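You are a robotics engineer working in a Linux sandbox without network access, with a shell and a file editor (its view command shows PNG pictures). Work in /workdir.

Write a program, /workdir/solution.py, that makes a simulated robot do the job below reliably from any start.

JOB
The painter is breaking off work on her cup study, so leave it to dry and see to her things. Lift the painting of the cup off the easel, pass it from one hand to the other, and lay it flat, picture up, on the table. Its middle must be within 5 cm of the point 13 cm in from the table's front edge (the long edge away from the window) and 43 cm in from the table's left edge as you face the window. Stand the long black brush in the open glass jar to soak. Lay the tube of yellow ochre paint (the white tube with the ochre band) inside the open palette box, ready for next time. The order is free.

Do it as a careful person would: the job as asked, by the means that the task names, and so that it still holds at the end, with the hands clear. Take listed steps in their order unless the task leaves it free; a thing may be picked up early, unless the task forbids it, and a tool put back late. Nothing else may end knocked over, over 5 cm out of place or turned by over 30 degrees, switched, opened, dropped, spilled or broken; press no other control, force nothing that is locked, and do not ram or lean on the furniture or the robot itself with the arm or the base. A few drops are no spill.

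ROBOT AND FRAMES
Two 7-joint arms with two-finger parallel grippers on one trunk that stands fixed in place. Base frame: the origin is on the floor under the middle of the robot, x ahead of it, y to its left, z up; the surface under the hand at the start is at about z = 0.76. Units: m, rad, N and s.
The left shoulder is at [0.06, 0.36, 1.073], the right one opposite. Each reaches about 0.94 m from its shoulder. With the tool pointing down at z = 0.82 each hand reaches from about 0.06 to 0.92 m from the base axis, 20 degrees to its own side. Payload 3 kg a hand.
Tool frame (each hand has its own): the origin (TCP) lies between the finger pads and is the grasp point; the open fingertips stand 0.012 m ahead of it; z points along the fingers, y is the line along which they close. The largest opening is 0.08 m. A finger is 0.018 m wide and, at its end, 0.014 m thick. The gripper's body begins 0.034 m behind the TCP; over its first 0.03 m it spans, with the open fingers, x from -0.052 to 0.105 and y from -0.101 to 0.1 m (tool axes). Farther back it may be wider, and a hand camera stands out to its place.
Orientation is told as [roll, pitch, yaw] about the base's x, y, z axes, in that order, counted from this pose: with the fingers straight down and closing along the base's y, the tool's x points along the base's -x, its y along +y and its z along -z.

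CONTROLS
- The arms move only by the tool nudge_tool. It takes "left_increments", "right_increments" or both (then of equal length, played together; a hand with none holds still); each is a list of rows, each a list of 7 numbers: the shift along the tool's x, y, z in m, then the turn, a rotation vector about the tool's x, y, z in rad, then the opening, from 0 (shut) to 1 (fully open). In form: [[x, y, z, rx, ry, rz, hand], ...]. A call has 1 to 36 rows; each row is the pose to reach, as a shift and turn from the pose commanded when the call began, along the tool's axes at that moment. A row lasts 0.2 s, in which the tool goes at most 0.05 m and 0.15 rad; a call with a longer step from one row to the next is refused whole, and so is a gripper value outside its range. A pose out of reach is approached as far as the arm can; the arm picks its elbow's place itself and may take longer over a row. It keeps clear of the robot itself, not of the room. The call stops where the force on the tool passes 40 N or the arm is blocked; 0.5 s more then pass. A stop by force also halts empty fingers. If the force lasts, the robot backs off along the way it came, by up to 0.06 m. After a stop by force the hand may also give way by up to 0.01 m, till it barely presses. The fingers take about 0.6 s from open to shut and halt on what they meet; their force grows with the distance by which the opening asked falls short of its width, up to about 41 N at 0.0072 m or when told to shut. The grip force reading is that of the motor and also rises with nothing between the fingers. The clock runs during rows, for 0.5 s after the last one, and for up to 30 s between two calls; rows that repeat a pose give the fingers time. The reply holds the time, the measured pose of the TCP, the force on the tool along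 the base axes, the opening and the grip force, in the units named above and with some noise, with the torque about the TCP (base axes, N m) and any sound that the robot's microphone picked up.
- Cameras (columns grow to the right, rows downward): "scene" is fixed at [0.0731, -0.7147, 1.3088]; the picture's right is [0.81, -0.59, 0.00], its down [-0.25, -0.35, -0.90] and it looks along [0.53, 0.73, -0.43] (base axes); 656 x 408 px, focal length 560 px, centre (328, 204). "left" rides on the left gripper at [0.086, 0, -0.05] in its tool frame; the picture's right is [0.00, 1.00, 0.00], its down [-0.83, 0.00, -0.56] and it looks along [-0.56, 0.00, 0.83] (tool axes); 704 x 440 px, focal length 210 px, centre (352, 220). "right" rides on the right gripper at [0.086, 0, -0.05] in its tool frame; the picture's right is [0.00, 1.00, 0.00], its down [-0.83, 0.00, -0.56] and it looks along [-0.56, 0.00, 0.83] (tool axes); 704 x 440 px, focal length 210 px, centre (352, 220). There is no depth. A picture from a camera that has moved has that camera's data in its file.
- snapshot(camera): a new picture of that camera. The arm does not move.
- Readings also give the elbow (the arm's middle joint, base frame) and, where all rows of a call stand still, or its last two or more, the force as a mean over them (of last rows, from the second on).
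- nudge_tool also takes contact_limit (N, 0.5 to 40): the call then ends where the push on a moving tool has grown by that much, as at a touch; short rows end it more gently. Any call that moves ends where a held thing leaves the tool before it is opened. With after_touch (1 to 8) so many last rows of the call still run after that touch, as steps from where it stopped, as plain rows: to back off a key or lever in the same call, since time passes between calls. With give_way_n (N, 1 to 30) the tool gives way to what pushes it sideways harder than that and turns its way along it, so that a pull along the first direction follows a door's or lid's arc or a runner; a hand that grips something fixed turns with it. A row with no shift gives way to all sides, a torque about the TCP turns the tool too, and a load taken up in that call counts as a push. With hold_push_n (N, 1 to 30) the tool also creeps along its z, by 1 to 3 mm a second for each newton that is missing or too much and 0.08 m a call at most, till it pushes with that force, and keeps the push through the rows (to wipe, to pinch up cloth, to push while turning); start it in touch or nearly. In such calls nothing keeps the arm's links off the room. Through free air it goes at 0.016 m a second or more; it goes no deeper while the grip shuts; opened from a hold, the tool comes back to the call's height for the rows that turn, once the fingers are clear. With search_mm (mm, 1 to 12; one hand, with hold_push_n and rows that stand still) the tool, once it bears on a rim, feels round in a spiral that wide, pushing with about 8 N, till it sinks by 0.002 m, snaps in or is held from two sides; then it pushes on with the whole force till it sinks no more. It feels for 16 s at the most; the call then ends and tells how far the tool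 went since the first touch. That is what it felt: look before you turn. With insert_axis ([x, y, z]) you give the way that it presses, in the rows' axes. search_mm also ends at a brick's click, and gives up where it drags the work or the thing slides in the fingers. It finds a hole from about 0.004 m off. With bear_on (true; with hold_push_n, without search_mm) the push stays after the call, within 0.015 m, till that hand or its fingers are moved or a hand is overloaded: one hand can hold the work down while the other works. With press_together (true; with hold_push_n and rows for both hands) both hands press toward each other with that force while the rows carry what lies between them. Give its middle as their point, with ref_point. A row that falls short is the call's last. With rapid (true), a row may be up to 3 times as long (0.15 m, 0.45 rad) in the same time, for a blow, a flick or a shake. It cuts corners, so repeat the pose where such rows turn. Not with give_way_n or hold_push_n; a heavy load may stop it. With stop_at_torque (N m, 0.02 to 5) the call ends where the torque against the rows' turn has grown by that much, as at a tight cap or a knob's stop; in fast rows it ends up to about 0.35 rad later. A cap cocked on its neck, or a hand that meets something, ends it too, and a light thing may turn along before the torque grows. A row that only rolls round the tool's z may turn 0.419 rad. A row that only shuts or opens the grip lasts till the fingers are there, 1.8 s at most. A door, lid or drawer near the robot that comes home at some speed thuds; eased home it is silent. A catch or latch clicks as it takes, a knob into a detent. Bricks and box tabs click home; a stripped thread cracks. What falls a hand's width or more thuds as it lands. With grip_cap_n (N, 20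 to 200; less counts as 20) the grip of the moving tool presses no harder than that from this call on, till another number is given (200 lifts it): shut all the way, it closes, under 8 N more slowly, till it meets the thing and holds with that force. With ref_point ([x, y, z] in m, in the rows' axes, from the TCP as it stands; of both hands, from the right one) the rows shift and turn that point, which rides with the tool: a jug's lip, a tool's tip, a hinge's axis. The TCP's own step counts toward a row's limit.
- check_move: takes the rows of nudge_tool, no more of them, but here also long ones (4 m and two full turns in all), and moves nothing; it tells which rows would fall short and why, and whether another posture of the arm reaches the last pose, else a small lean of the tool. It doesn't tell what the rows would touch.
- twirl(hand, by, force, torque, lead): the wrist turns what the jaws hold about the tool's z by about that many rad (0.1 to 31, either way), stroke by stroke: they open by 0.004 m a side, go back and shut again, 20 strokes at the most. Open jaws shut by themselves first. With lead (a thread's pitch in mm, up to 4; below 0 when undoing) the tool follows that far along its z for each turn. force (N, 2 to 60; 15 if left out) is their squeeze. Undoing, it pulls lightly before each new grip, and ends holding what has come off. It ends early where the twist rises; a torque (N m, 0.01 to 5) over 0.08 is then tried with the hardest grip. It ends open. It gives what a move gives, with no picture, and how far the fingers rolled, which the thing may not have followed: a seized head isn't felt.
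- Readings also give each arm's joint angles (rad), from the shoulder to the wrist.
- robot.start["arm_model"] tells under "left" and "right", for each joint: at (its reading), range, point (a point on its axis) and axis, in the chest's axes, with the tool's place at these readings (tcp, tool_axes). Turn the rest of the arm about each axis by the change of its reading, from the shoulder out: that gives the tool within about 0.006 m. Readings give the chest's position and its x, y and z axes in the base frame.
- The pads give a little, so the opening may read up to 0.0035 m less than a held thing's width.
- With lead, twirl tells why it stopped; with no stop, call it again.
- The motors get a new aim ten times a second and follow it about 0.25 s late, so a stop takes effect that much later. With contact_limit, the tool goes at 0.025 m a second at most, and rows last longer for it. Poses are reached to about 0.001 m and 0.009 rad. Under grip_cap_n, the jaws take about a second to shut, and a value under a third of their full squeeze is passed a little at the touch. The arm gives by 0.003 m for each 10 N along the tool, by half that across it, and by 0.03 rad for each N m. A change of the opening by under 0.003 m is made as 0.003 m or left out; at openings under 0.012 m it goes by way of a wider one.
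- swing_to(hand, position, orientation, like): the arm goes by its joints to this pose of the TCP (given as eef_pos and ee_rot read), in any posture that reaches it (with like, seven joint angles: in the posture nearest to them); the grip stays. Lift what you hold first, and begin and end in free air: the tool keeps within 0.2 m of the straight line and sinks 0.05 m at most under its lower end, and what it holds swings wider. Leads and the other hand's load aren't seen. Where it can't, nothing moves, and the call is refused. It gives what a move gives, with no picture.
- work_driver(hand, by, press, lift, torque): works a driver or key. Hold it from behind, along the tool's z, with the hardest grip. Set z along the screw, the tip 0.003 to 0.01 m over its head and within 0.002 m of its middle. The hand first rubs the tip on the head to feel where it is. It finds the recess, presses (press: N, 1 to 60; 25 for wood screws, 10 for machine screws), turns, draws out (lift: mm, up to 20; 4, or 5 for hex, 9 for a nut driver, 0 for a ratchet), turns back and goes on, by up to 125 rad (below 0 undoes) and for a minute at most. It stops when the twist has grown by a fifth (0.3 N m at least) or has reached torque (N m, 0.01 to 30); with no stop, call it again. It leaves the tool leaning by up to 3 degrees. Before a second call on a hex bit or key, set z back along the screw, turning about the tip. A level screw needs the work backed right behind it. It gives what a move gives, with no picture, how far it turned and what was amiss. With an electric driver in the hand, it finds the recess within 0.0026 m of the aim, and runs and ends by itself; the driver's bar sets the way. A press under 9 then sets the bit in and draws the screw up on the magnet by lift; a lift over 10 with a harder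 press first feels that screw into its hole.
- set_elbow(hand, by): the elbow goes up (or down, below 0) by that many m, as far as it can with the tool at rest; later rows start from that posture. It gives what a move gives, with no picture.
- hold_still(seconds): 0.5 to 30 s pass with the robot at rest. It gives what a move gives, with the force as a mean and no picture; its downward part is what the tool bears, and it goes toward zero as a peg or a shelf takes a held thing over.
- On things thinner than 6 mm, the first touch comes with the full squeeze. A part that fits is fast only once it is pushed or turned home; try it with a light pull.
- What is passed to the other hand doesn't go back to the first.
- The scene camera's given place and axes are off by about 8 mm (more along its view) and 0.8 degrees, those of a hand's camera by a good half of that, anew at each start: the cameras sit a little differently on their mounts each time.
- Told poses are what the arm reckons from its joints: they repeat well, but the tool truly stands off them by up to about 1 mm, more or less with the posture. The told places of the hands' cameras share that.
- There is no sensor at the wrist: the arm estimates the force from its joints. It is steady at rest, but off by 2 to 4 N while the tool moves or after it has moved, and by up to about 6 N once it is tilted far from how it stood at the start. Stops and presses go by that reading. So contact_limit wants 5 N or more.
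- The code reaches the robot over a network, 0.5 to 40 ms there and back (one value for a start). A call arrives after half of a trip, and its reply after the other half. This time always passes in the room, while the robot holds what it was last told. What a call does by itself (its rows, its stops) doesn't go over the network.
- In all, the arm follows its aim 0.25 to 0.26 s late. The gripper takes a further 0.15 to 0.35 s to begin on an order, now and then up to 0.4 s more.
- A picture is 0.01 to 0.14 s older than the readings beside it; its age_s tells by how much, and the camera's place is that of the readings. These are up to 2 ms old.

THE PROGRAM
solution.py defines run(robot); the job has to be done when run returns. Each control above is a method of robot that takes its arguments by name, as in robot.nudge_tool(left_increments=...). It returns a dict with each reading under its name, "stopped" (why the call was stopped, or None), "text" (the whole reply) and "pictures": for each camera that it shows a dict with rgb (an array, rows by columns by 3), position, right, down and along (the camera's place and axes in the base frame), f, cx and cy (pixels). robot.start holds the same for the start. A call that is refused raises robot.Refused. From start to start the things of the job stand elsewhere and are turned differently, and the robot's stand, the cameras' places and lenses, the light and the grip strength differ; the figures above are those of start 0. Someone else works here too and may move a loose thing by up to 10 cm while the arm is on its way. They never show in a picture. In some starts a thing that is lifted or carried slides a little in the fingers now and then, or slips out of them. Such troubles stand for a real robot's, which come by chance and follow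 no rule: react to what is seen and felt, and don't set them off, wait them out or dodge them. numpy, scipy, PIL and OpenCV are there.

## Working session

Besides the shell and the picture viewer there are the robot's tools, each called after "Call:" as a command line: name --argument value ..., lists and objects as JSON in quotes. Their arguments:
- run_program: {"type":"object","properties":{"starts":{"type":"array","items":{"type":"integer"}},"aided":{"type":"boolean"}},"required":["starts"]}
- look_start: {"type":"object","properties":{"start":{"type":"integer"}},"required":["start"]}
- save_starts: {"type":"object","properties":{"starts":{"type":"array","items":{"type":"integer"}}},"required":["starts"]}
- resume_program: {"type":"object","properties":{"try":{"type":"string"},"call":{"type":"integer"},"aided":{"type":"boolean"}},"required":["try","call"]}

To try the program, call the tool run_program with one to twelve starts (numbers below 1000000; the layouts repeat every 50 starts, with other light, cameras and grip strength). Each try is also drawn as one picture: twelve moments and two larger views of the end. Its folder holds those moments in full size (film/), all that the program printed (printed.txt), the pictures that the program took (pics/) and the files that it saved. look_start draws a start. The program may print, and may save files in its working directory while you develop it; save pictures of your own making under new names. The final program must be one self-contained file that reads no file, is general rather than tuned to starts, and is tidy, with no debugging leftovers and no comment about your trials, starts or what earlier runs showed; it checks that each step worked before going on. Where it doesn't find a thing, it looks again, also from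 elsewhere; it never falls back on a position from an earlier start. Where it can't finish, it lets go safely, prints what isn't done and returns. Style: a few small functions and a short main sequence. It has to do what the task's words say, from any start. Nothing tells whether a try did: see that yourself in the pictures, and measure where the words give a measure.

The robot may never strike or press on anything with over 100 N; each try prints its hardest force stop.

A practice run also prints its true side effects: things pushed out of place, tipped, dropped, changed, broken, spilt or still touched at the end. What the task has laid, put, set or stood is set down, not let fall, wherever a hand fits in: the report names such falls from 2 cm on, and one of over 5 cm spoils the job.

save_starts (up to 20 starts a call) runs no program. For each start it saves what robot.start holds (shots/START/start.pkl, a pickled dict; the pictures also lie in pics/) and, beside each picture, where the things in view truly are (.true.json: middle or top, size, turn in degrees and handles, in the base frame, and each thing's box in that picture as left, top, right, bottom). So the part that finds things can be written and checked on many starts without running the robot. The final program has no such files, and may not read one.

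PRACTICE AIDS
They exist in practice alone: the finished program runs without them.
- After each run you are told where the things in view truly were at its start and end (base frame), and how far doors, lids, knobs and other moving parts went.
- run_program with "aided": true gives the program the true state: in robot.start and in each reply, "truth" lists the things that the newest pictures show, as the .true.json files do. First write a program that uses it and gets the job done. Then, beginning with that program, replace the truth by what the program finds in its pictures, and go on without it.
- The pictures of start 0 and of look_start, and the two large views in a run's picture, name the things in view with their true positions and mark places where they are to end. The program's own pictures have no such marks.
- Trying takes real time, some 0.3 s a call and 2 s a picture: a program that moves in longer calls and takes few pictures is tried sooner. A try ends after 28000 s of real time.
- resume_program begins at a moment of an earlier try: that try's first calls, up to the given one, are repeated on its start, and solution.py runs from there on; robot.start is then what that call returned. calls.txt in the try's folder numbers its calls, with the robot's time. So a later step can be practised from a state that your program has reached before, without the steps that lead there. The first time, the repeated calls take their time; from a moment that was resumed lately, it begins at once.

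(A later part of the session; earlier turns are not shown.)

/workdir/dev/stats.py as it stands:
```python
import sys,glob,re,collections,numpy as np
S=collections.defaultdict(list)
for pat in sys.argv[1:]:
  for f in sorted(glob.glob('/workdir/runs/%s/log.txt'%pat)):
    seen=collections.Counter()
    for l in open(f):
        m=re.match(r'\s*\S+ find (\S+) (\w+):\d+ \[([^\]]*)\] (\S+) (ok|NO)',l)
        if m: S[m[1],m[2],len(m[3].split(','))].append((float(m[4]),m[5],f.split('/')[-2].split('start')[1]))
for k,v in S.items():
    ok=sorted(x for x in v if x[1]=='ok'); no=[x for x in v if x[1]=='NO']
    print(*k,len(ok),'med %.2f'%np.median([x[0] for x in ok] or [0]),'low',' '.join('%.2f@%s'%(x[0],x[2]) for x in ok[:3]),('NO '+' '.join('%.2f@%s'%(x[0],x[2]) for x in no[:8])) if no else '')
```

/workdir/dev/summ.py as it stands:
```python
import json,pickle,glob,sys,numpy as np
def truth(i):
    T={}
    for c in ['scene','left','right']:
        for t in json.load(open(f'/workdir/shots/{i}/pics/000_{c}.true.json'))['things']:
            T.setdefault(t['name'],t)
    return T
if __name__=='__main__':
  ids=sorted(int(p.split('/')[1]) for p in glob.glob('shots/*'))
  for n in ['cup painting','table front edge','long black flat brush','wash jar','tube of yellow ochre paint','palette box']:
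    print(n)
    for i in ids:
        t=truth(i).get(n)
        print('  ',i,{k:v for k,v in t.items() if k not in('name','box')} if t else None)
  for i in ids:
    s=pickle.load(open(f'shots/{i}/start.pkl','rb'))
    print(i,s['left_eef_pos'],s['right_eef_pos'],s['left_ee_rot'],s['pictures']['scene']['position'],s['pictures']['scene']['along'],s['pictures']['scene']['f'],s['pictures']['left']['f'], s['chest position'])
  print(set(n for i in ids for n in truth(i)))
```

Call:
run_program --starts '[1005,1056,1108,1163,1219,1277,1338,1390,1442,1493]'

```text
start 1005: the program ran to its end; ended at 308 s after 225 calls; force stops 0; side effects: none; picture: runs/022_start1005/film.png
truly, at the start (base frame, m): cup painting middle [0.768, 0.072, 0.86], turned -74.0 degrees; table front edge top [0.38, -0.2, 0.76], turned -90.0 degrees; long black flat brush middle [0.313, -0.348, 0.764], turned -121.0 degrees; wash jar top [0.529, 0.362, 0.764], turned -180.0 degrees; tube of yellow ochre paint middle [0.85, -0.327, 0.767], turned -90.0 degrees; palette top [0.644, -0.263, 0.764], turned -91.0 degrees; varnish spray button middle [0.535, 0.585, 0.917], slid to -0.0 (shut 0.0, open 0.003); can of picture varnish middle [0.535, 0.585, 0.834], turned -90.0 degrees; palette box middle [0.644, -0.263, 0.777], turned -91.0 degrees; blob of yellow ochre paint middle [0.706, -0.325, 0.773], slid to -0.0 (shut 0.0, open 0.002); blob of yellow paint middle [0.713, -0.386, 0.773], slid to -0.0 (shut 0.0, open 0.002); blob of crimson paint middle [0.717, -0.234, 0.772], slid to -0.0 (shut 0.0, open 0.002); blob of white paint middle [0.735, -0.242, 0.775], slid to -0.0 (shut 0.0, open 0.002); blob of orange paint middle [0.726, -0.207, 0.776], slid to -0.0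 (shut 0.0, open 0.002); red round brush middle [0.673, -0.504, 0.763], turned -2.0 degrees; blob of brown paint middle [0.659, -0.127, 0.773], slid to -0.0 (shut 0.0, open 0.002)
truly, at the end (base frame, m): cup painting middle [0.383, 0.194, 0.762], turned -91.0 degrees; table front edge top [0.38, -0.2, 0.76], turned -90.0 degrees; long black flat brush middle [0.555, 0.326, 0.897], turned 127.0 degrees; wash jar top [0.529, 0.362, 0.764], turned -180.0 degrees; tube of yellow ochre paint middle [0.612, -0.286, 0.777], turned -90.0 degrees; palette top [0.644, -0.263, 0.764], turned -91.0 degrees; varnish spray button middle [0.535, 0.585, 0.917], slid to -0.0 (shut 0.0, open 0.003); can of picture varnish middle [0.535, 0.585, 0.834], turned -90.0 degrees; brush wash jar middle [0.529, 0.362, 0.806], turned -180.0 degrees; eraser middle [0.535, 0.25, 0.766], turned -80.0 degrees; work lamp head middle [0.746, -0.653, 1.246], turned to -35.0 degrees (shut -35.0, open 0.0); blank canvas panel middle [0.675, 0.44, 0.762], turned -88.0 degrees
truly, parts that move: varnish spray button slides from 0 (shut) to 3 (open) mm: -0 at the start, -0 to -0 on the way, -0 at the end; blob of yellow ochre paint slides from 0 (shut) to 2 (open) mm: -0 at the start, -0 to -0 on the way, -0 at the end; blob of yellow paint slides from 0 (shut) to 2 (open) mm: -0 at the start, -0 to -0 on the way, -0 at the end; blob of crimson paint slides from 0 (shut) to 2 (open) mm: -0 at the start, -0 to -0 on the way, -0 at the end; blob of white paint slides from 0 (shut) to 2 (open) mm: -0 at the start, -0 to -0 on the way, -0 at the end; blob of orange paint slides from 0 (shut) to 2 (open) mm: -0 at the start, -0 to -0 on the way, -0 at the end; blob of brown paint slides from 0 (shut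) to 2 (open) mm: -0 at the start, -0 to -0 on the way, -0 at the end; work lamp head turns from -35 (shut) to 0 (open) degrees: -35 at the start, -35 to -35 on the way, -35 at the end

start 1056: the program ran to its end; ended at 398 s after 280 calls; force stops 0; side effects: none; picture: runs/022_start1056/film.png
truly, at the start (base frame, m): cup painting middle [0.768, 0.072, 0.86], turned -74.0 degrees; table front edge top [0.38, -0.2, 0.76], turned -90.0 degrees; long black flat brush middle [0.345, -0.366, 0.764], turned 118.0 degrees; wash jar top [0.734, 0.268, 0.764], turned 103.0 degrees; tube of yellow ochre paint middle [0.85, -0.327, 0.767], turned -90.0 degrees; palette top [0.665, -0.281, 0.764], turned 88.0 degrees; blob of violet paint middle [0.569, -0.377, 0.774], slid to -0.0 (shut 0.0, open 0.002); blob of orange paint middle [0.581, -0.335, 0.776], slid to -0.0 (shut 0.0, open 0.002); blob of blue paint middle [0.597, -0.414, 0.774], slid to -0.0 (shut 0.0, open 0.002); blob of white paint middle [0.574, -0.3, 0.775], slid to -0.0 (shut 0.0, open 0.002); blob of crimson paint middle [0.592, -0.308, 0.772], slid to -0.0 (shut 0.0, open 0.002); eraser middle [0.535, 0.25, 0.766], turned -80.0 degrees; blob of brown paint middle [0.647, -0.416, 0.773], slid to -0.0 (shut 0.0, open 0.002); palette box middle [0.665, -0.281, 0.778], turned 88.0 degrees; blob of yellow ochre paint middle [0.605, -0.217, 0.774], slid to -0.0 (shut 0.0, open 0.002); black paint rag middle [0.642, 0.057, 0.766], its own corners [[0.547, 0.184, 0.761], [0.58, -0.051, 0.762], [0.745, -0.055, 0.761], [0.705, 0.145, 0.77]], 71% lying open
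truly, at the end (base frame, m): cup painting middle [0.381, 0.202, 0.762], turned -90.0 degrees; table front edge top [0.38, -0.2, 0.76], turned -90.0 degrees; long black flat brush middle [0.771, 0.204, 0.897], turned 125.0 degrees; wash jar top [0.745, 0.24, 0.764], turned 102.0 degrees; tube of yellow ochre paint middle [0.701, -0.257, 0.777], turned -92.0 degrees; palette top [0.665, -0.281, 0.764], turned 88.0 degrees; eraser middle [0.535, 0.25, 0.766], turned -80.0 degrees; work lamp head middle [0.746, -0.653, 1.246], turned to -35.0 degrees (shut -35.0, open 0.0); blank canvas panel middle [0.675, 0.44, 0.762], turned -88.0 degrees; blob of blue paint middle [0.597, -0.414, 0.774], slid to -0.0 (shut 0.0, open 0.002); blob of violet paint middle [0.569, -0.377, 0.774], slid to -0.0 (shut 0.0, open 0.002)
truly, parts that move: blob of violet paint slides from 0 (shut) to 2 (open) mm: -0 at the start, -0 to -0 on the way, -0 at the end; blob of orange paint slides from 0 (shut) to 2 (open) mm: -0 at the start, -0 to -0 on the way, -0 at the end; blob of blue paint slides from 0 (shut) to 2 (open) mm: -0 at the start, -0 to -0 on the way, -0 at the end; blob of white paint slides from 0 (shut) to 2 (open) mm: -0 at the start, -0 to -0 on the way, -0 at the end; blob of crimson paint slides from 0 (shut) to 2 (open) mm: -0 at the start, -0 to -0 on the way, -0 at the end; blob of brown paint slides from 0 (shut) to 2 (open) mm: -0 at the start, -0 to -0 on the way, -0 at the end; blob of yellow ochre paint slides from 0 (shut) to 2 (open) mm: -0 at the start, -0 to -0 on the way, -0 at the end; work lamp head turns from -35 (shut) to 0 (open) degrees: -35 at the start, -35 to -35 on the way, -35 at the end
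T dry_painting the left hand met something at the easel

start 1108: the program ran to its end; ended at 314 s after 225 calls; force stops 0; side effects: none; picture: runs/022_start1108/film.png
truly, at the start (base frame, m): cup painting middle [0.818, 0.073, 0.86], turned -74.0 degrees; table front edge top [0.43, -0.2, 0.76], turned -90.0 degrees; long black flat brush middle [0.374, -0.373, 0.764], turned -126.0 degrees; wash jar top [0.565, 0.407, 0.764], turned -20.0 degrees; tube of yellow ochre paint middle [0.9, -0.327, 0.767], turned -90.0 degrees; palette top [0.672, -0.293, 0.764], turned 97.0 degrees; eraser middle [0.585, 0.25, 0.766], turned -80.0 degrees; blob of white paint middle [0.586, -0.327, 0.775], slid to -0.0 (shut 0.0, open 0.002); blob of orange paint middle [0.599, -0.36, 0.776], slid to -0.0 (shut 0.0, open 0.002); blob of violet paint middle [0.593, -0.403, 0.774], slid to -0.0 (shut 0.0, open 0.002); blob of crimson paint middle [0.604, -0.331, 0.772], slid to -0.0 (shut 0.0, open 0.002); brush wash jar middle [0.565, 0.407, 0.806], turned -20.0 degrees; black paint rag middle [0.692, 0.057, 0.766], its own corners [[0.597, 0.184, 0.761], [0.63, -0.051, 0.762], [0.795, -0.055, 0.761], [0.755, 0.146, 0.77]], 71% lying open; blob of yellow ochre paint middle [0.602, -0.24, 0.773], slid to -0.0 (shut 0.0, open 0.002); blob of blue paint middle [0.627, -0.436, 0.774], slid to -0.0 (shut 0.0, open 0.002); blob of yellow paint middle [0.588, -0.181, 0.773], slid to -0.0 (shut 0.0, open 0.002)
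truly, at the end (base frame, m): cup painting middle [0.433, 0.198, 0.762], turned -90.0 degrees; table front edge top [0.43, -0.2, 0.76], turned -90.0 degrees; long black flat brush middle [0.595, 0.375, 0.897], turned 134.0 degrees; wash jar top [0.565, 0.407, 0.764], turned -20.0 degrees; tube of yellow ochre paint middle [0.724, -0.261, 0.777], turned -130.0 degrees; palette top [0.672, -0.293, 0.764], turned 97.0 degrees; varnish spray button middle [0.585, 0.585, 0.917], slid to -0.0 (shut 0.0, open 0.003); brush wash jar middle [0.565, 0.407, 0.806], turned -20.0 degrees; can of picture varnish middle [0.585, 0.585, 0.834], turned -90.0 degrees; eraser middle [0.585, 0.25, 0.766], turned -80.0 degrees; blob of violet paint middle [0.593, -0.403, 0.774], slid to -0.0 (shut 0.0, open 0.002)
truly, parts that move: blob of white paint slides from 0 (shut) to 2 (open) mm: -0 at the start, -0 to -0 on the way, -0 at the end; blob of orange paint slides from 0 (shut) to 2 (open) mm: -0 at the start, -0 to -0 on the way, -0 at the end; blob of violet paint slides from 0 (shut) to 2 (open) mm: -0 at the start, -0 to -0 on the way, -0 at the end; blob of crimson paint slides from 0 (shut) to 2 (open) mm: -0 at the start, -0 to -0 on the way, -0 at the end; blob of yellow ochre paint slides from 0 (shut) to 2 (open) mm: -0 at the start, -0 to -0 on the way, -0 at the end; blob of blue paint slides from 0 (shut) to 2 (open) mm: -0 at the start, -0 to -0 on the way, -0 at the end; blob of yellow paint slides from 0 (shut) to 2 (open) mm: -0 at the start, -0 to -0 on the way, -0 at the end; varnish spray button slides from 0 (shut) to 3 (open) mm: -0 at the start, -0 to -0 on the way, -0 at the end

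start 1163: the program ran to its end; ended at 351 s after 250 calls; force stops 0; side effects: none; picture: runs/022_start1163/film.png
truly, at the start (base frame, m): cup painting middle [0.768, 0.122, 0.86], turned -74.0 degrees; table front edge top [0.38, -0.15, 0.76], turned -90.0 degrees; long black flat brush middle [0.348, -0.383, 0.764], turned 123.0 degrees; wash jar top [0.528, 0.4, 0.764], turned -114.0 degrees; tube of yellow ochre paint middle [0.85, -0.277, 0.767], turned -90.0 degrees; palette top [0.653, -0.238, 0.764], turned -94.0 degrees; palette box middle [0.653, -0.238, 0.778], turned -94.0 degrees; blob of yellow ochre paint middle [0.712, -0.304, 0.774], slid to -0.0 (shut 0.0, open 0.002); blob of crimson paint middle [0.727, -0.213, 0.772], slid to -0.0 (shut 0.0, open 0.002); blob of brown paint middle [0.674, -0.104, 0.773], slid to -0.0 (shut 0.0, open 0.002); blob of orange paint middle [0.738, -0.187, 0.776], slid to -0.0 (shut 0.0, open 0.002); blob of white paint middle [0.744, -0.221, 0.775], slid to -0.0 (shut 0.0, open 0.002); blob of yellow paint middle [0.715, -0.364, 0.773], slid to -0.0 (shut 0.0, open 0.002); remote number nine key middle [0.57, -0.034, 0.78], slid to -0.0 (shut 0.0, open 0.001); remote number six key middle [0.585, -0.034, 0.78], slid to -0.0 (shut 0.0, open 0.001); remote number three key middle [0.6, -0.034, 0.78], slid to -0.0 (shut 0.0, open 0.001)
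truly, at the end (base frame, m): cup painting middle [0.381, 0.252, 0.762], turned -90.0 degrees; table front edge top [0.38, -0.15, 0.76], turned -90.0 degrees; long black flat brush middle [0.56, 0.369, 0.897], turned 136.0 degrees; tube of yellow ochre paint middle [0.617, -0.262, 0.777], turned -90.0 degrees; palette top [0.653, -0.238, 0.764], turned -94.0 degrees; brush wash jar middle [0.528, 0.4, 0.806], turned -114.0 degrees; eraser middle [0.535, 0.3, 0.766], turned -80.0 degrees; work lamp head middle [0.746, -0.603, 1.246], turned to -35.0 degrees (shut -35.0, open 0.0); blank canvas panel middle [0.675, 0.49, 0.762], turned -88.0 degrees
truly, parts that move: blob of yellow ochre paint slides from 0 (shut) to 2 (open) mm: -0 at the start, -0 to -0 on the way, -0 at the end; blob of crimson paint slides from 0 (shut) to 2 (open) mm: -0 at the start, -0 to -0 on the way, -0 at the end; blob of brown paint slides from 0 (shut) to 2 (open) mm: -0 at the start, -0 to -0 on the way, -0 at the end; blob of orange paint slides from 0 (shut) to 2 (open) mm: -0 at the start, -0 to -0 on the way, -0 at the end; blob of white paint slides from 0 (shut) to 2 (open) mm: -0 at the start, -0 to -0 on the way, -0 at the end; blob of yellow paint slides from 0 (shut) to 2 (open) mm: -0 at the start, -0 to -0 on the way, -0 at the end; remote number nine key slides from 0 (shut) to 1 (open) mm: -0 at the start, -0 to -0 on the way, -0 at the end; remote number six key slides from 0 (shut) to 1 (open) mm: -0 at the start, -0 to -0 on the way, -0 at the end

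start 1219: the program ran to its end; ended at 370 s after 278 calls; force stops 0; side effects: none; picture: runs/022_start1219/film.png
truly, at the start (base frame, m): cup painting middle [0.868, 0.122, 0.86], turned -74.0 degrees; table front edge top [0.48, -0.15, 0.76], turned -90.0 degrees; long black flat brush middle [0.37, -0.37, 0.764], turned 85.0 degrees; wash jar top [0.73, 0.33, 0.764], turned -90.0 degrees; tube of yellow ochre paint middle [0.95, -0.277, 0.767], turned -90.0 degrees; palette top [0.683, -0.197, 0.764], turned 180.0 degrees; varnish spray button middle [0.635, 0.635, 0.917], slid to -0.0 (shut 0.0, open 0.003); can of picture varnish middle [0.635, 0.635, 0.834], turned -90.0 degrees; blob of yellow paint middle [0.561, -0.267, 0.773], slid to -0.0 (shut 0.0, open 0.002); blob of yellow ochre paint middle [0.621, -0.26, 0.773], slid to -0.0 (shut 0.0, open 0.002); blob of white paint middle [0.705, -0.287, 0.775], slid to -0.0 (shut 0.0, open 0.002); blob of crimson paint middle [0.712, -0.269, 0.772], slid to -0.0 (shut 0.0, open 0.002); blob of orange paint middle [0.74, -0.278, 0.776], slid to -0.0 (shut 0.0, open 0.002); palette box middle [0.683, -0.197, 0.777], turned 180.0 degrees; blob of violet paint middle [0.782, -0.289, 0.774], slid to -0.0 (shut 0.0, open 0.002); blob of blue paint middle [0.819, -0.26, 0.774], slid to -0.0 (shut 0.0, open 0.002)
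truly, at the end (base frame, m): cup painting middle [0.482, 0.246, 0.762], turned -90.0 degrees; table front edge top [0.48, -0.15, 0.76], turned -90.0 degrees; long black flat brush middle [0.756, 0.294, 0.897], turned 127.0 degrees; wash jar top [0.73, 0.33, 0.764], turned -90.0 degrees; tube of yellow ochre paint middle [0.95, -0.277, 0.767], turned -90.0 degrees; palette top [0.683, -0.197, 0.764], turned 180.0 degrees; can of picture varnish middle [0.635, 0.635, 0.834], turned -90.0 degrees; eraser middle [0.635, 0.3, 0.766], turned -80.0 degrees; brush wash jar middle [0.73, 0.33, 0.806], turned -90.0 degrees
truly, parts that move: varnish spray button slides from 0 (shut) to 3 (open) mm: -0 at the start, -0 to -0 on the way, -0 at the end; blob of yellow paint slides from 0 (shut) to 2 (open) mm: -0 at the start, -0 to -0 on the way, -0 at the end; blob of yellow ochre paint slides from 0 (shut) to 2 (open) mm: -0 at the start, -0 to -0 on the way, -0 at the end; blob of white paint slides from 0 (shut) to 2 (open) mm: -0 at the start, -0 to -0 on the way, -0 at the end; blob of crimson paint slides from 0 (shut) to 2 (open) mm: -0 at the start, -0 to -0 on the way, -0 at the end; blob of orange paint slides from 0 (shut) to 2 (open) mm: -0 at the start, -0 to -0 on the way, -0 at the end; blob of violet paint slides from 0 (shut) to 2 (open) mm: -0 at the start, -0 to -0 on the way, -0 at the end; blob of blue paint slides from 0 (shut) to 2 (open) mm: -0 at the start, -0 to -0 on the way, -0 at the end
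T dry_painting it found no way there; nothing moved
T stow_tube it found no way there; nothing moved
T stow_tube it found no way there; nothing moved
T stow_tube it found no way there; nothing moved
Not done: laying the tube in the palette box (it found no way there; nothing moved)

start 1277: the program ran to its end; ended at 365 s after 264 calls; force stops 0; side effects: none; picture: runs/022_start1277/film.png
truly, at the start (base frame, m): cup painting middle [0.718, 0.072, 0.86], turned -74.0 degrees; table front edge top [0.33, -0.2, 0.76], turned -90.0 degrees; long black flat brush middle [0.276, -0.334, 0.764], turned 128.0 degrees; wash jar top [0.562, 0.238, 0.764], turned -178.0 degrees; tube of yellow ochre paint middle [0.8, -0.327, 0.767], turned -90.0 degrees; palette top [0.645, -0.295, 0.764], turned -90.0 degrees; palette box middle [0.645, -0.295, 0.778], turned -90.0 degrees; blob of yellow ochre paint middle [0.707, -0.357, 0.774], slid to -0.0 (shut 0.0, open 0.002); blob of yellow paint middle [0.714, -0.417, 0.773], slid to -0.0 (shut 0.0, open 0.002); table easel middle [0.724, 0.075, 0.842], turned -74.0 degrees; blob of crimson paint middle [0.717, -0.266, 0.772], slid to -0.0 (shut 0.0, open 0.002); brush wash jar middle [0.562, 0.238, 0.806], turned -178.0 degrees; blob of white paint middle [0.735, -0.273, 0.775], slid to -0.0 (shut 0.0, open 0.002); blob of orange paint middle [0.726, -0.239, 0.776], slid to -0.0 (shut 0.0, open 0.002); red round brush middle [0.623, -0.504, 0.763], turned -2.0 degrees; blob of brown paint middle [0.658, -0.16, 0.774], slid to -0.0 (shut 0.0, open 0.002)
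truly, at the end (base frame, m): cup painting middle [0.332, 0.199, 0.762], turned -90.0 degrees; table front edge top [0.33, -0.2, 0.76], turned -90.0 degrees; long black flat brush middle [0.579, 0.198, 0.897], turned 114.0 degrees; wash jar top [0.562, 0.238, 0.764], turned -178.0 degrees; tube of yellow ochre paint middle [0.8, -0.327, 0.767], turned -90.0 degrees; palette top [0.645, -0.295, 0.764], turned -90.0 degrees; varnish spray button middle [0.485, 0.585, 0.917], slid to -0.0 (shut 0.0, open 0.003); can of picture varnish middle [0.485, 0.585, 0.834], turned -90.0 degrees; work lamp head middle [0.696, -0.653, 1.246], turned to -35.0 degrees (shut -35.0, open 0.0); brush wash jar middle [0.562, 0.238, 0.806], turned -178.0 degrees; eraser middle [0.485, 0.25, 0.766], turned -80.0 degrees; blank canvas panel middle [0.625, 0.44, 0.762], turned -88.0 degrees; steel oil dipper middle [0.635, -0.625, 0.773], turned -90.0 degrees; wide green brush middle [0.611, -0.544, 0.767], turned -3.0 degrees; red round brush middle [0.623, -0.504, 0.763], turned -2.0 degrees; tube box lid middle [0.584, -0.85, 0.805], turned to -0.0 degrees (shut 0.0, open 105.0)
truly, parts that move: blob of yellow ochre paint slides from 0 (shut) to 2 (open) mm: -0 at the start, -0 to -0 on the way, -0 at the end; blob of yellow paint slides from 0 (shut) to 2 (open) mm: -0 at the start, -0 to -0 on the way, -0 at the end; blob of crimson paint slides from 0 (shut) to 2 (open) mm: -0 at the start, -0 to -0 on the way, -0 at the end; blob of white paint slides from 0 (shut) to 2 (open) mm: -0 at the start, -0 to -0 on the way, -0 at the end; blob of orange paint slides from 0 (shut) to 2 (open) mm: -0 at the start, -0 to -0 on the way, -0 at the end; blob of brown paint slides from 0 (shut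) to 2 (open) mm: -0 at the start, -0 to -0 on the way, -0 at the end; varnish spray button slides from 0 (shut) to 3 (open) mm: -0 at the start, -0 to -0 on the way, -0 at the end; work lamp head turns from -35 (shut) to 0 (open) degrees: -35 at the start, -35 to -35 on the way, -35 at the end
T stow_tube no grip on the tube is within reach
T stow_tube no grip on the tube is within reach
T stow_tube no grip on the tube is within reach
Not done: laying the tube in the palette box (no grip on the tube is within reach)

start 1338: the program ran to its end; ended at 358 s after 255 calls; force stops 0; side effects: none; picture: runs/022_start1338/film.png
truly, at the start (base frame, m): cup painting middle [0.718, 0.073, 0.86], turned -74.0 degrees; table front edge top [0.33, -0.2, 0.76], turned -90.0 degrees; long black flat brush middle [0.365, -0.476, 0.764], turned -113.0 degrees; wash jar top [0.58, 0.28, 0.764], turned -90.0 degrees; tube of yellow ochre paint middle [0.8, -0.327, 0.767], turned -90.0 degrees; palette top [0.595, -0.263, 0.764], turned -91.0 degrees; black paint rag middle [0.592, 0.057, 0.766], its own corners [[0.497, 0.184, 0.761], [0.53, -0.051, 0.762], [0.695, -0.055, 0.761], [0.655, 0.146, 0.77]], 71% lying open; table easel middle [0.724, 0.075, 0.842], turned -74.0 degrees; brush wash jar middle [0.58, 0.28, 0.806], turned -90.0 degrees; remote number one key middle [0.55, -0.058, 0.78], slid to -0.0 (shut 0.0, open 0.001); remote number four key middle [0.535, -0.058, 0.78], slid to -0.0 (shut 0.0, open 0.001); remote number seven key middle [0.52, -0.058, 0.78], slid to -0.0 (shut 0.0, open 0.001); remote volume down key middle [0.585, -0.06, 0.78], slid to -0.0 (shut 0.0, open 0.001); remote volume up key middle [0.594, -0.06,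 0.78], slid to -0.0 (shut 0.0, open 0.001); remote number two key middle [0.55, -0.071, 0.78], slid to -0.0 (shut 0.0, open 0.001); remote number five key middle [0.535, -0.071, 0.78], slid to -0.0 (shut 0.0, open 0.001)
truly, at the end (base frame, m): cup painting middle [0.331, 0.196, 0.762], turned -90.0 degrees; table front edge top [0.33, -0.2, 0.76], turned -90.0 degrees; long black flat brush middle [0.599, 0.241, 0.898], turned 116.0 degrees; wash jar top [0.58, 0.28, 0.764], turned -90.0 degrees; tube of yellow ochre paint middle [0.558, -0.285, 0.777], turned -92.0 degrees; palette top [0.595, -0.263, 0.764], turned -91.0 degrees; work lamp head middle [0.696, -0.653, 1.246], turned to -35.0 degrees (shut -35.0, open 0.0); brush wash jar middle [0.58, 0.28, 0.806], turned -90.0 degrees; eraser middle [0.485, 0.25, 0.766], turned -80.0 degrees; blank canvas panel middle [0.625, 0.44, 0.762], turned -88.0 degrees; steel oil dipper middle [0.635, -0.625, 0.773], turned -90.0 degrees; wide green brush middle [0.611, -0.544, 0.767], turned -3.0 degrees; red round brush middle [0.623, -0.504, 0.763], turned -1.0 degrees; tube box lid middle [0.585, -0.85, 0.805], turned to -0.0 degrees (shut 0.0, open 105.0)
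truly, parts that move: remote number one key slides from 0 (shut) to 1 (open) mm: -0 at the start, -0 to -0 on the way, -0 at the end; remote number four key slides from 0 (shut) to 1 (open) mm: -0 at the start, -0 to -0 on the way, -0 at the end; remote number seven key slides from 0 (shut) to 1 (open) mm: -0 at the start, -0 to -0 on the way, -0 at the end; remote volume down key slides from 0 (shut) to 1 (open) mm: -0 at the start, -0 to -0 on the way, -0 at the end; remote volume up key slides from 0 (shut) to 1 (open) mm: -0 at the start, -0 to -0 on the way, -0 at the end; remote number two key slides from 0 (shut) to 1 (open) mm: -0 at the start, -0 to -0 on the way, -0 at the end; remote number five key slides from 0 (shut) to 1 (open) mm: -0 at the start, -0 to -0 on the way, -0 at the end; blob of yellow ochre paint slides from 0 (shut) to 2 (open) mm: -0 at the start, -0 to -0 on the way, -0 at the end

start 1390: the program ran to its end; ended at 355 s after 266 calls; force stops 3, the hardest at 40 N; side effects: none; picture: runs/022_start1390/film.png
truly, at the start (base frame, m): cup painting middle [0.718, 0.122, 0.86], turned -74.0 degrees; table front edge top [0.33, -0.15, 0.76], turned -90.0 degrees; long black flat brush middle [0.416, -0.406, 0.764], turned -178.0 degrees; wash jar top [0.562, 0.317, 0.764], turned -156.0 degrees; tube of yellow ochre paint middle [0.8, -0.277, 0.767], turned -90.0 degrees; palette top [0.595, -0.213, 0.764], turned -91.0 degrees; palette box middle [0.595, -0.213, 0.777], turned -91.0 degrees; blob of yellow ochre paint middle [0.656, -0.275, 0.773], slid to -0.0 (shut 0.0, open 0.002); table easel middle [0.724, 0.125, 0.842], turned -74.0 degrees; blob of yellow paint middle [0.663, -0.336, 0.773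], slid to -0.0 (shut 0.0, open 0.002); black paint rag middle [0.592, 0.107, 0.766], its own corners [[0.497, 0.234, 0.761], [0.53, -0.001, 0.762], [0.695, -0.005, 0.761], [0.655, 0.195, 0.77]], 71% lying open; blob of crimson paint middle [0.667, -0.184, 0.772], slid to -0.0 (shut 0.0, open 0.002); remote number one key middle [0.55, -0.008, 0.78], slid to -0.0 (shut 0.0, open 0.001); remote number four key middle [0.535, -0.008, 0.78], slid to -0.0 (shut 0.0, open 0.001); blob of white paint middle [0.685, -0.192, 0.775], slid to -0.0 (shut 0.0, open 0.002); remote number seven key middle [0.52, -0.008, 0.78], slid to -0.0 (shut 0.0, open 0.001)
truly, at the end (base frame, m): cup painting middle [0.333, 0.248, 0.762], turned -90.0 degrees; table front edge top [0.33, -0.15, 0.76], turned -90.0 degrees; long black flat brush middle [0.416, -0.406, 0.764], turned -178.0 degrees; wash jar top [0.562, 0.317, 0.764], turned -156.0 degrees; tube of yellow ochre paint middle [0.552, -0.234, 0.777], turned -90.0 degrees; palette top [0.596, -0.209, 0.764], turned -91.0 degrees; varnish spray button middle [0.485, 0.635, 0.917], slid to -0.0 (shut 0.0, open 0.003); can of picture varnish middle [0.485, 0.635, 0.834], turned -90.0 degrees; brush wash jar middle [0.562, 0.317, 0.806], turned -156.0 degrees; work lamp head middle [0.696, -0.603, 1.246], turned to -35.0 degrees (shut -35.0, open 0.0); eraser middle [0.485, 0.3, 0.766], turned -80.0 degrees; blank canvas panel middle [0.625, 0.49, 0.762], turned -88.0 degrees; tube box lid middle [0.584, -0.8, 0.805], turned to -0.0 degrees (shut 0.0, open 105.0); steel oil dipper middle [0.635, -0.575, 0.773], turned -90.0 degrees; wooden tube box middle [0.585, -0.8, 0.78], turned -90.0 degrees; wide green brush middle [0.611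, -0.494, 0.767], turned -3.0 degrees
truly, parts that move: blob of yellow ochre paint slides from 0 (shut) to 2 (open) mm: -0 at the start, -0 to -0 on the way, -0 at the end; blob of yellow paint slides from 0 (shut) to 2 (open) mm: -0 at the start, -0 to -0 on the way, -0 at the end; blob of crimson paint slides from 0 (shut) to 2 (open) mm: -0 at the start, -0 to -0 on the way, -0 at the end; remote number one key slides from 0 (shut) to 1 (open) mm: -0 at the start, -0 to -0 on the way, -0 at the end; remote number four key slides from 0 (shut) to 1 (open) mm: -0 at the start, -0 to -0 on the way, -0 at the end; blob of white paint slides from 0 (shut) to 2 (open) mm: -0 at the start, -0 to -0 on the way, -0 at the end; remote number seven key slides from 0 (shut) to 1 (open) mm: -0 at the start, -0 to -0 on the way, -0 at the end; varnish spray button slides from 0 (shut) to 3 (open) mm: -0 at the start, -0 to -0 on the way, -0 at the end
T soak_brush the right hand stopped short
T soak_brush the right hand stopped short
T soak_brush the right hand stopped short
Not done: standing the brush in the jar (the right hand stopped short)

start 1442: the program ran to its end; ended at 349 s after 251 calls; force stops 0; side effects: none; picture: runs/022_start1442/film.png
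truly, at the start (base frame, m): cup painting middle [0.768, 0.122, 0.86], turned -74.0 degrees; table front edge top [0.38, -0.15, 0.76], turned -90.0 degrees; long black flat brush middle [0.496, -0.312, 0.764], turned 84.0 degrees; wash jar top [0.617, 0.31, 0.764], turned -7.0 degrees; tube of yellow ochre paint middle [0.85, -0.277, 0.767], turned -90.0 degrees; palette top [0.672, -0.237, 0.764], turned 94.0 degrees; blob of white paint middle [0.584, -0.266, 0.775], slid to -0.0 (shut 0.0, open 0.002); brush wash jar middle [0.617, 0.31, 0.806], turned -7.0 degrees; eraser middle [0.535, 0.3, 0.766], turned -80.0 degrees; blob of orange paint middle [0.595, -0.299, 0.776], slid to -0.0 (shut 0.0, open 0.002); blob of crimson paint middle [0.602, -0.272, 0.772], slid to -0.0 (shut 0.0, open 0.002); blob of yellow ochre paint middle [0.605, -0.18, 0.774], slid to -0.0 (shut 0.0, open 0.002); blob of violet paint middle [0.587, -0.343, 0.774], slid to -0.0 (shut 0.0, open 0.002); blob of yellow paint middle [0.594, -0.12, 0.773], slid to -0.0 (shut 0.0, open 0.002); black paint rag middle [0.642, 0.107, 0.766], its own corners [[0.547, 0.234, 0.761], [0.58, -0.001, 0.762], [0.745, -0.005, 0.761], [0.705, 0.195, 0.77]], 71% lying open; blob of blue paint middle [0.619, -0.377, 0.774], slid to -0.0 (shut 0.0, open 0.002)
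truly, at the end (base frame, m): cup painting middle [0.382, 0.25, 0.762], turned -90.0 degrees; table front edge top [0.38, -0.15, 0.76], turned -90.0 degrees; long black flat brush middle [0.644, 0.275, 0.897], turned 126.0 degrees; wash jar top [0.617, 0.31, 0.764], turned -7.0 degrees; tube of yellow ochre paint middle [0.707, -0.21, 0.777], turned -90.0 degrees; palette top [0.672, -0.237, 0.764], turned 94.0 degrees; eraser middle [0.535, 0.3, 0.766], turned -80.0 degrees; brush wash jar middle [0.617, 0.31, 0.806], turned -7.0 degrees; work lamp head middle [0.746, -0.603, 1.246], turned to -35.0 degrees (shut -35.0, open 0.0); blank canvas panel middle [0.675, 0.49, 0.762], turned -88.0 degrees; tube box lid middle [0.634, -0.8, 0.805], turned to -0.0 degrees (shut 0.0, open 105.0)
truly, parts that move: blob of white paint slides from 0 (shut) to 2 (open) mm: -0 at the start, -0 to -0 on the way, -0 at the end; blob of orange paint slides from 0 (shut) to 2 (open) mm: -0 at the start, -0 to -0 on the way, -0 at the end; blob of crimson paint slides from 0 (shut) to 2 (open) mm: -0 at the start, -0 to -0 on the way, -0 at the end; blob of yellow ochre paint slides from 0 (shut) to 2 (open) mm: -0 at the start, -0 to -0 on the way, -0 at the end; blob of violet paint slides from 0 (shut) to 2 (open) mm: -0 at the start, -0 to -0 on the way, -0 at the end; blob of yellow paint slides from 0 (shut) to 2 (open) mm: -0 at the start, -0 to -0 on the way, -0 at the end; blob of blue paint slides from 0 (shut) to 2 (open) mm: -0 at the start, -0 to -0 on the way, -0 at the end; remote number zero key slides from 0 (shut) to 1 (open) mm: -0 at the start, -0 to -0 on the way, -0 at the end

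start 1493: the program ran to its end; ended at 315 s after 226 calls; force stops 0; side effects: none; picture: runs/022_start1493/film.png
truly, at the start (base frame, m): cup painting middle [0.768, 0.123, 0.86], turned -74.0 degrees; table front edge top [0.38, -0.15, 0.76], turned -90.0 degrees; long black flat brush middle [0.322, -0.241, 0.764], turned 91.0 degrees; wash jar top [0.652, 0.326, 0.764], turned 95.0 degrees; tube of yellow ochre paint middle [0.85, -0.277, 0.767], turned -90.0 degrees; palette top [0.581, -0.246, 0.764], turned 156.0 degrees; brush wash jar middle [0.652, 0.326, 0.806], turned 95.0 degrees; blob of orange paint middle [0.6, -0.343, 0.776], slid to -0.0 (shut 0.0, open 0.002); blob of white paint middle [0.565, -0.337, 0.775], slid to -0.0 (shut 0.0, open 0.002); blob of crimson paint middle [0.579, -0.324, 0.772], slid to -0.0 (shut 0.0, open 0.002); blob of violet paint middle [0.635, -0.37, 0.774], slid to -0.0 (shut 0.0, open 0.002); palette box middle [0.581, -0.246, 0.777], turned 156.0 degrees; blob of yellow ochre paint middle [0.499, -0.278, 0.773], slid to -0.0 (shut 0.0, open 0.002); blob of blue paint middle [0.68, -0.358, 0.774], slid to -0.0 (shut 0.0, open 0.002); eraser middle [0.535, 0.3, 0.766], turned -80.0 degrees; blob of brown paint middle [0.7, -0.312, 0.773], slid to -0.0 (shut 0.0, open 0.002)
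truly, at the end (base frame, m): cup painting middle [0.384, 0.25, 0.762], turned -89.0 degrees; table front edge top [0.38, -0.15, 0.76], turned -90.0 degrees; long black flat brush middle [0.677, 0.29, 0.897], turned 126.0 degrees; wash jar top [0.652, 0.326, 0.764], turned 94.0 degrees; tube of yellow ochre paint middle [0.572, -0.203, 0.777], turned -90.0 degrees; palette top [0.581, -0.246, 0.764], turned 156.0 degrees; eraser middle [0.535, 0.3, 0.766], turned -80.0 degrees; brush wash jar middle [0.652, 0.326, 0.806], turned 94.0 degrees; work lamp head middle [0.746, -0.603, 1.246], turned to -35.0 degrees (shut -35.0, open 0.0); blank canvas panel middle [0.675, 0.49, 0.762], turned -88.0 degrees
truly, parts that move: blob of orange paint slides from 0 (shut) to 2 (open) mm: -0 at the start, -0 to -0 on the way, -0 at the end; blob of white paint slides from 0 (shut) to 2 (open) mm: -0 at the start, -0 to -0 on the way, -0 at the end; blob of crimson paint slides from 0 (shut) to 2 (open) mm: -0 at the start, -0 to -0 on the way, -0 at the end; blob of violet paint slides from 0 (shut) to 2 (open) mm: -0 at the start, -0 to -0 on the way, -0 at the end; blob of yellow ochre paint slides from 0 (shut) to 2 (open) mm: -0 at the start, -0 to -0 on the way, -0 at the end; blob of blue paint slides from 0 (shut) to 2 (open) mm: -0 at the start, -0 to -0 on the way, -0 at the end; blob of brown paint slides from 0 (shut) to 2 (open) mm: -0 at the start, -0 to -0 on the way, -0 at the end; blob of yellow paint slides from 0 (shut) to 2 (open) mm: -0 at the start, -0 to -0 on the way, -0 at the end
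```

```bash
cd /workdir; echo 1056; sed -n 4,16p runs/022_start1056/log.txt | cut -c1-150; grep -A22 "== soak" runs/022_start1056/log.txt | tail -19| cut -c1-150; echo 1390; grep -A9 "== soak" runs/022_start1390/log.txt | head -10| cut -c1-190; echo 1219; grep -B4 TROUBLE runs/022_start1219/log.txt | head -12| cut -c1-150; python dev/stats.py '022*' | cut -c1-150
```

```text
1056
  61.4 == dry_painting
  68.8 find PAINTING lift_painting:457 [10, 11] 0.92 ok [0.769 0.072 0.858] [ 52.9   0.4 -73.9] off 0.069
  75.6 find PAINTING lift_painting:461 [12] 0.92 ok [0.769 0.073 0.858] [ 52.7   0.7 -73.7] off 0.002
  86.0 find PAINTING lift_painting:465 [13] 0.92 ok [0.768 0.075 0.857] [ 52.2  -0.7 -74.9] off 0.005
  88.6   STOP left lift_painting:468 stopped in row 4 (left hand): the force on the tool changed by as much [0.768 0.207 0.902] o 0.0439
  88.6   feel l lift_painting:468 True [0.768 0.207 0.902] o 0.0439 q [-0.04  0.86 -0.01  1.59  1.74  1.44  1.34]
  88.6 TROUBLE the left hand met something at the easel
 104.1 == dry_painting
 111.3 find PAINTING lift_painting:457 [14, 15] 0.91 ok [0.768 0.073 0.858] [ 53.8   0.4 -74.1] off 0.068
 117.0 find PAINTING lift_painting:461 [16] 0.92 ok [0.767 0.071 0.858] [ 54.6   1.1 -73.8] off 0.003
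 127.7 find PAINTING lift_painting:465 [17] 0.92 ok [0.768 0.071 0.858] [ 54.3   1.  -73.9] off 0.001
 130.9   feel l lift_painting:468 False [0.769 0.18  0.905] o 0.0439 q [-0.01  0.84  0.    1.61  1.78  1.38  1.3 ]
 132.4   grasp l lift_painting:469 None [0.769 0.18  0.905] o 0.0036 q [-0.01  0.84  0.    1.61  1.77  1.38  1.3 ]
 247.4   feel l pick_brush:578 False [ 0.316 -0.313  0.773] o 0.0348 q [ 0.89  0.99  0.41  1.41 -0.47  0.84  0.37]
 248.9   grasp l pick_brush:579 None [ 0.315 -0.313  0.773] o 0.0079 q [ 0.89  0.99  0.41  1.41 -0.47  0.84  0.37]
 255.4   feel l lay_brush_within_reach:592 False [ 0.345 -0.07   0.773] o 0.0079 q [ 0.43  0.56  0.48  2.28 -0.63  0.42 -0.14]
 268.5 find LYING_BRUSH find_brush:547 [27, 28] 0.87 ok [0.344 0.023 0.765] [  0.    0.  -89.9] off 0.484
 283.4 find LYING_BRUSH pick_brush:575 [29] 0.83 ok [0.345 0.023 0.765] [  0.    0.  -89.4] off 0.002
 286.4   feel l pick_brush:578 False [ 0.347 -0.192  0.772] o 0.0348 q [ 0.76  0.73  0.33  1.89 -0.41  0.59 -0.2 ]
 288.0   grasp l pick_brush:579 None [ 0.347 -0.192  0.772] o 0.005 q [ 0.76  0.73  0.33  1.89 -0.41  0.59 -0.2 ]
 304.3 find JAR stand_brush:612 [30] 0.63 ok [0.743 0.241 0.837] [0. 0. 0.] off 0.002
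 309.8 find JAR stand_brush:616 [31] 0.62 ok [0.744 0.241 0.837] [0. 0. 0.] off 0.001
 309.8 find UPRIGHT_BRUSH stand_brush:617 [31] 0.84 ok [0.744 0.24  0.929] [ -0.7 -78.1 -58.8] off 0.004
 313.0 find JAR stand_brush:616 [32] 0.61 ok [0.744 0.241 0.837] [0. 0. 0.] off 0.000
 313.0 find UPRIGHT_BRUSH stand_brush:617 [32] 0.79 ok [0.744 0.241 0.885] [ -0.8 -76.8 -59.3] off 0.005
 314.8   feel l stand_brush:624 False [0.761 0.212 1.103] o 0.005 q [ 0.25  0.33 -0.25  1.86  1.79  1.06 -2.17]
 317.1   feel l stand_brush:624 False [0.761 0.212 1.058] o 0.005 q [ 0.24  0.4  -0.24  1.87  1.84  1.09 -2.25]
 320.3   feel l stand_brush:624 False [0.766 0.203 0.993] o 0.005 q [ 0.29  0.51 -0.26  1.84  1.83  1.03 -2.28]
 322.3   STOP left stand_brush:624 stopped in row 4 (left hand): the force on the tool changed by as much [0.766 0.204 0.969] o 0.0046
 322.3   feel l stand_brush:624 True [0.766 0.204 0.969] o 0.0046 q [ 0.27  0.55 -0.25  1.83  1.85  1.04 -2.31]
 323.3 find JAR stand_brush:626 [33] 0.58 ok [0.744 0.24  0.837] [0. 0. 0.] off 0.001
 329.2 find part stand_brush:635 [34] 0.69 ok [0.736 0.277 0.769] [  41.8  -57.  -107.1] off 0.057
1390
 161.9 == soak_brush
 170.8 find JAR soak_brush:642 [18, 19] 0.65 ok [0.563 0.316 0.837] [0. 0. 0.] off 0.086
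 180.2 find LYING_BRUSH find_brush:547 [20, 21] 0.83 ok [ 0.266 -0.412  0.765] [0.  0.  2.4] off 0.186
 186.3   reaches l choose_brush_grip:565 False [0.42 0.45 1.1 ] o 0.08 q [-0.09 -0.58 -0.14  2.55 -0.08  1.17 -0.18]
 186.3   reaches l choose_brush_grip:565 False [0.42 0.45 1.1 ] o 0.08 q [-0.09 -0.58 -0.14  2.55 -0.08  1.17 -0.18]
 192.6 find LYING_BRUSH pick_brush:575 [22] 0.61 ok [ 0.265 -0.408  0.765] [0.  0.  1.2] off 0.007
 194.2   STOP right pick_brush:577 stopped in row 3 (right hand): the force on the tool passed its limit  [ 0.481 -0.403  0.807] o 0.0353
 194.2 TROUBLE the right hand stopped short
 203.0 == soak_brush
 211.7 find JAR soak_brush:642 [23, 24] 0.63 ok [0.562 0.316 0.837] [0. 0. 0.] off 0.086
1219
  58.7 == dry_painting
  66.6 find PAINTING lift_painting:457 [10, 11] 0.88 ok [0.866 0.122 0.863] [ 51.7   0.6 -74.3] off 0.106
  66.6   reaches r lift_painting:460 False [0.55  0.1   1.145] o 0.08 q [ 0.19  0.17  0.67  1.84 -0.7   0.84  1.24]
  66.6   SWING right lift_painting:460 [0.797 0.089 1.084]
  66.6 TROUBLE it found no way there; nothing moved
--
 317.9 find BOX stow_tube:719 [33, 34] 0.69 ok [ 0.684 -0.197  0.77 ] [  0.    0.  179.9] off 0.413
 324.7 find TUBE stow_tube:721 [35, 36] 0.73 ok [ 0.951 -0.276  0.767] [  0.    0.  -89.6] off 0.409
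 324.7   reaches r stow_tube:723 False [ 0.476 -0.251  1.097] o 0.08 q [ 0.05 -0.53  0.22  2.6   0.06  0.79  0.22]
 324.7   SWING right stow_tube:723 [ 0.916 -0.276  1.   ]
 324.7 TROUBLE it found no way there; nothing moved
--
CORNER survey 4 10 med 0.73 low 0.67@1005 0.70@1277 0.72@1163 
PAINTING lift_painting 2 12 med 0.91 low 0.88@1108 0.88@1219 0.89@1219 
PAINTING lift_painting 1 22 med 0.92 low 0.91@1005 0.91@1005 0.91@1108 
PAINTING pass_painting 1 10 med 0.93 low 0.86@1163 0.90@1108 0.90@1219 
PAINTING lay_painting 1 20 med 0.91 low 0.89@1005 0.89@1056 0.89@1277 
PAINTING dry_painting 1 10 med 0.88 low 0.87@1056 0.87@1442 0.88@1163 
JAR soak_brush 2 12 med 0.64 low 0.40@1056 0.43@1277 0.56@1493 
LYING_BRUSH find_brush 2 17 med 0.86 low 0.77@1163 0.79@1056 0.82@1277 
LYING_BRUSH pick_brush 1 17 med 0.73 low 0.61@1390 0.61@1390 0.65@1005 
JAR stand_brush 1 36 med 0.56 low 0.44@1219 0.45@1219 0.47@1219 
UPRIGHT_BRUSH stand_brush 1 18 med 0.93 low 0.79@1056 0.83@1277 0.84@1056 
part stand_brush 1 9 med 0.79 low 0.67@1338 0.69@1056 0.70@1493 
BOX stow_tube 2 14 med 0.71 low 0.65@1442 0.67@1390 0.68@1219 
TUBE stow_tube 2 14 med 0.73 low 0.66@1277 0.66@1277 0.66@1277 
TUBE stow_tube 1 11 med 0.89 low 0.84@1277 0.84@1277 0.84@1277 
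TUBE pick_tube 1 8 med 0.84 low 0.79@1163 0.79@1338 0.82@1005 
BOX stow_tube 1 8 med 0.62 low 0.49@1056 0.57@1108 0.58@1442 
BOXED_TUBE stow_tube 1 8 med 0.83 low 0.78@1390 0.80@1163 0.81@1005 
```

```bash
cd /workdir && for f in runs/02[02]_*/log.txt; do echo -n "$(dirname $f | sed 's/.*start//') : "; grep -E "find (PAINTING (pass|lay|dry)|UPRIGHT|JAR stand|BOXED|TUBE pick)" $f | awk '{printf "%s=%s ", substr($3,1,1) substr($4,1,1), substr($NF,3)}'; echo; done; grep -h "JAR soak" runs/022_start1056/log.txt runs/022_start1277/log.txt | cut -c1-140; cat dev/fake.py
```

```text
652 : Pp=001 Pl=001 Pl=002 Pd=002 Js=003 Js=000 Us=011 Js=000 Us=004 Js=002 Tp=007 Bs=011 
703 : Pp=005 Pl=004 Pl=002 Pd=000 Js=002 Js=000 Us=003 Js=000 Us=006 Js=000 Tp=006 Bs=022 
754 : Pp=002 Pl=002 Pl=003 Pd=003 Js=002 Js=001 Us=006 Js=001 Us=002 Js=000 Tp=002 Bs=016 
810 : Pp=003 Pl=002 Pl=004 Pd=001 Js=001 Js=000 Us=006 Js=000 Us=004 Js=001 Tp=002 Bs=084 
865 : Pp=004 Pl=003 Pl=002 Pd=002 Js=002 Js=001 Us=009 Js=002 Us=006 Js=002 Tp=004 Bs=007 
929 : Pp=003 Pl=003 Pl=003 Pd=004 Js=003 Js=001 Us=013 Js=000 Us=002 Js=000 Tp=002 Bs=051 
1005 : Pp=000 Pl=003 Pl=004 Pd=004 Js=002 Js=001 Us=006 Js=000 Us=004 Js=001 Tp=005 Bs=024 
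1056 : Pp=004 Pl=003 Pl=005 Pd=004 Js=002 Js=001 Us=004 Js=000 Us=005 Js=001 Tp=006 Bs=009 
1108 : Pp=004 Pl=002 Pl=003 Pd=002 Js=003 Js=000 Us=006 Js=001 Us=003 Js=000 Tp=002 Bs=083 
1163 : Pp=003 Pl=005 Pl=004 Pd=005 Js=002 Js=000 Us=003 Js=000 Us=002 Js=001 Tp=005 Bs=025 
1219 : Pp=003 Pl=002 Pl=003 Pd=002 Js=002 Js=000 Us=012 Js=000 Us=002 Js=001 
1277 : Pp=004 Pl=005 Pl=015 Pd=002 Js=002 Js=001 Us=010 Js=001 Us=006 Js=001 
1338 : Pp=002 Pl=004 Pl=005 Pd=002 Js=000 Js=000 Us=002 Js=000 Us=004 Js=002 Tp=002 Bs=018 
1390 : Pp=005 Pl=003 Pl=003 Pd=002 Tp=003 Bs=021 
1442 : Pp=003 Pl=003 Pl=004 Pd=003 Js=004 Js=000 Us=006 Js=000 Us=004 Js=000 Tp=003 Bs=015 
1493 : Pp=003 Pl=004 Pl=004 Pd=003 Js=001 Js=003 Us=005 Js=000 Us=002 Js=003 Tp=013 Bs=018 
 217.8 find JAR soak_brush:642 [22, 23] 0.40 ok [0.744 0.242 0.837] [0. 0. 0.] off 0.185
 177.9 find JAR soak_brush:642 [18, 19] 0.43 ok [0.564 0.236 0.837] [0. 0. 0.] off 0.154
exec(open('/workdir/dev/env.py').read())
from summ import truth
class Fake:
    def __init__(s,i): s.start=pickle.load(open('/workdir/shots/%d/start.pkl'%i,'rb'))
def arms(i,park):
    r=Fake(i); out=[]
    for n in('left','right'):
        A=Arm(r,n); A.q=A.posture(park[n],DOWN)[0]; A.p,A.R=park[n],DOWN; out.append(A)
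    return out
```

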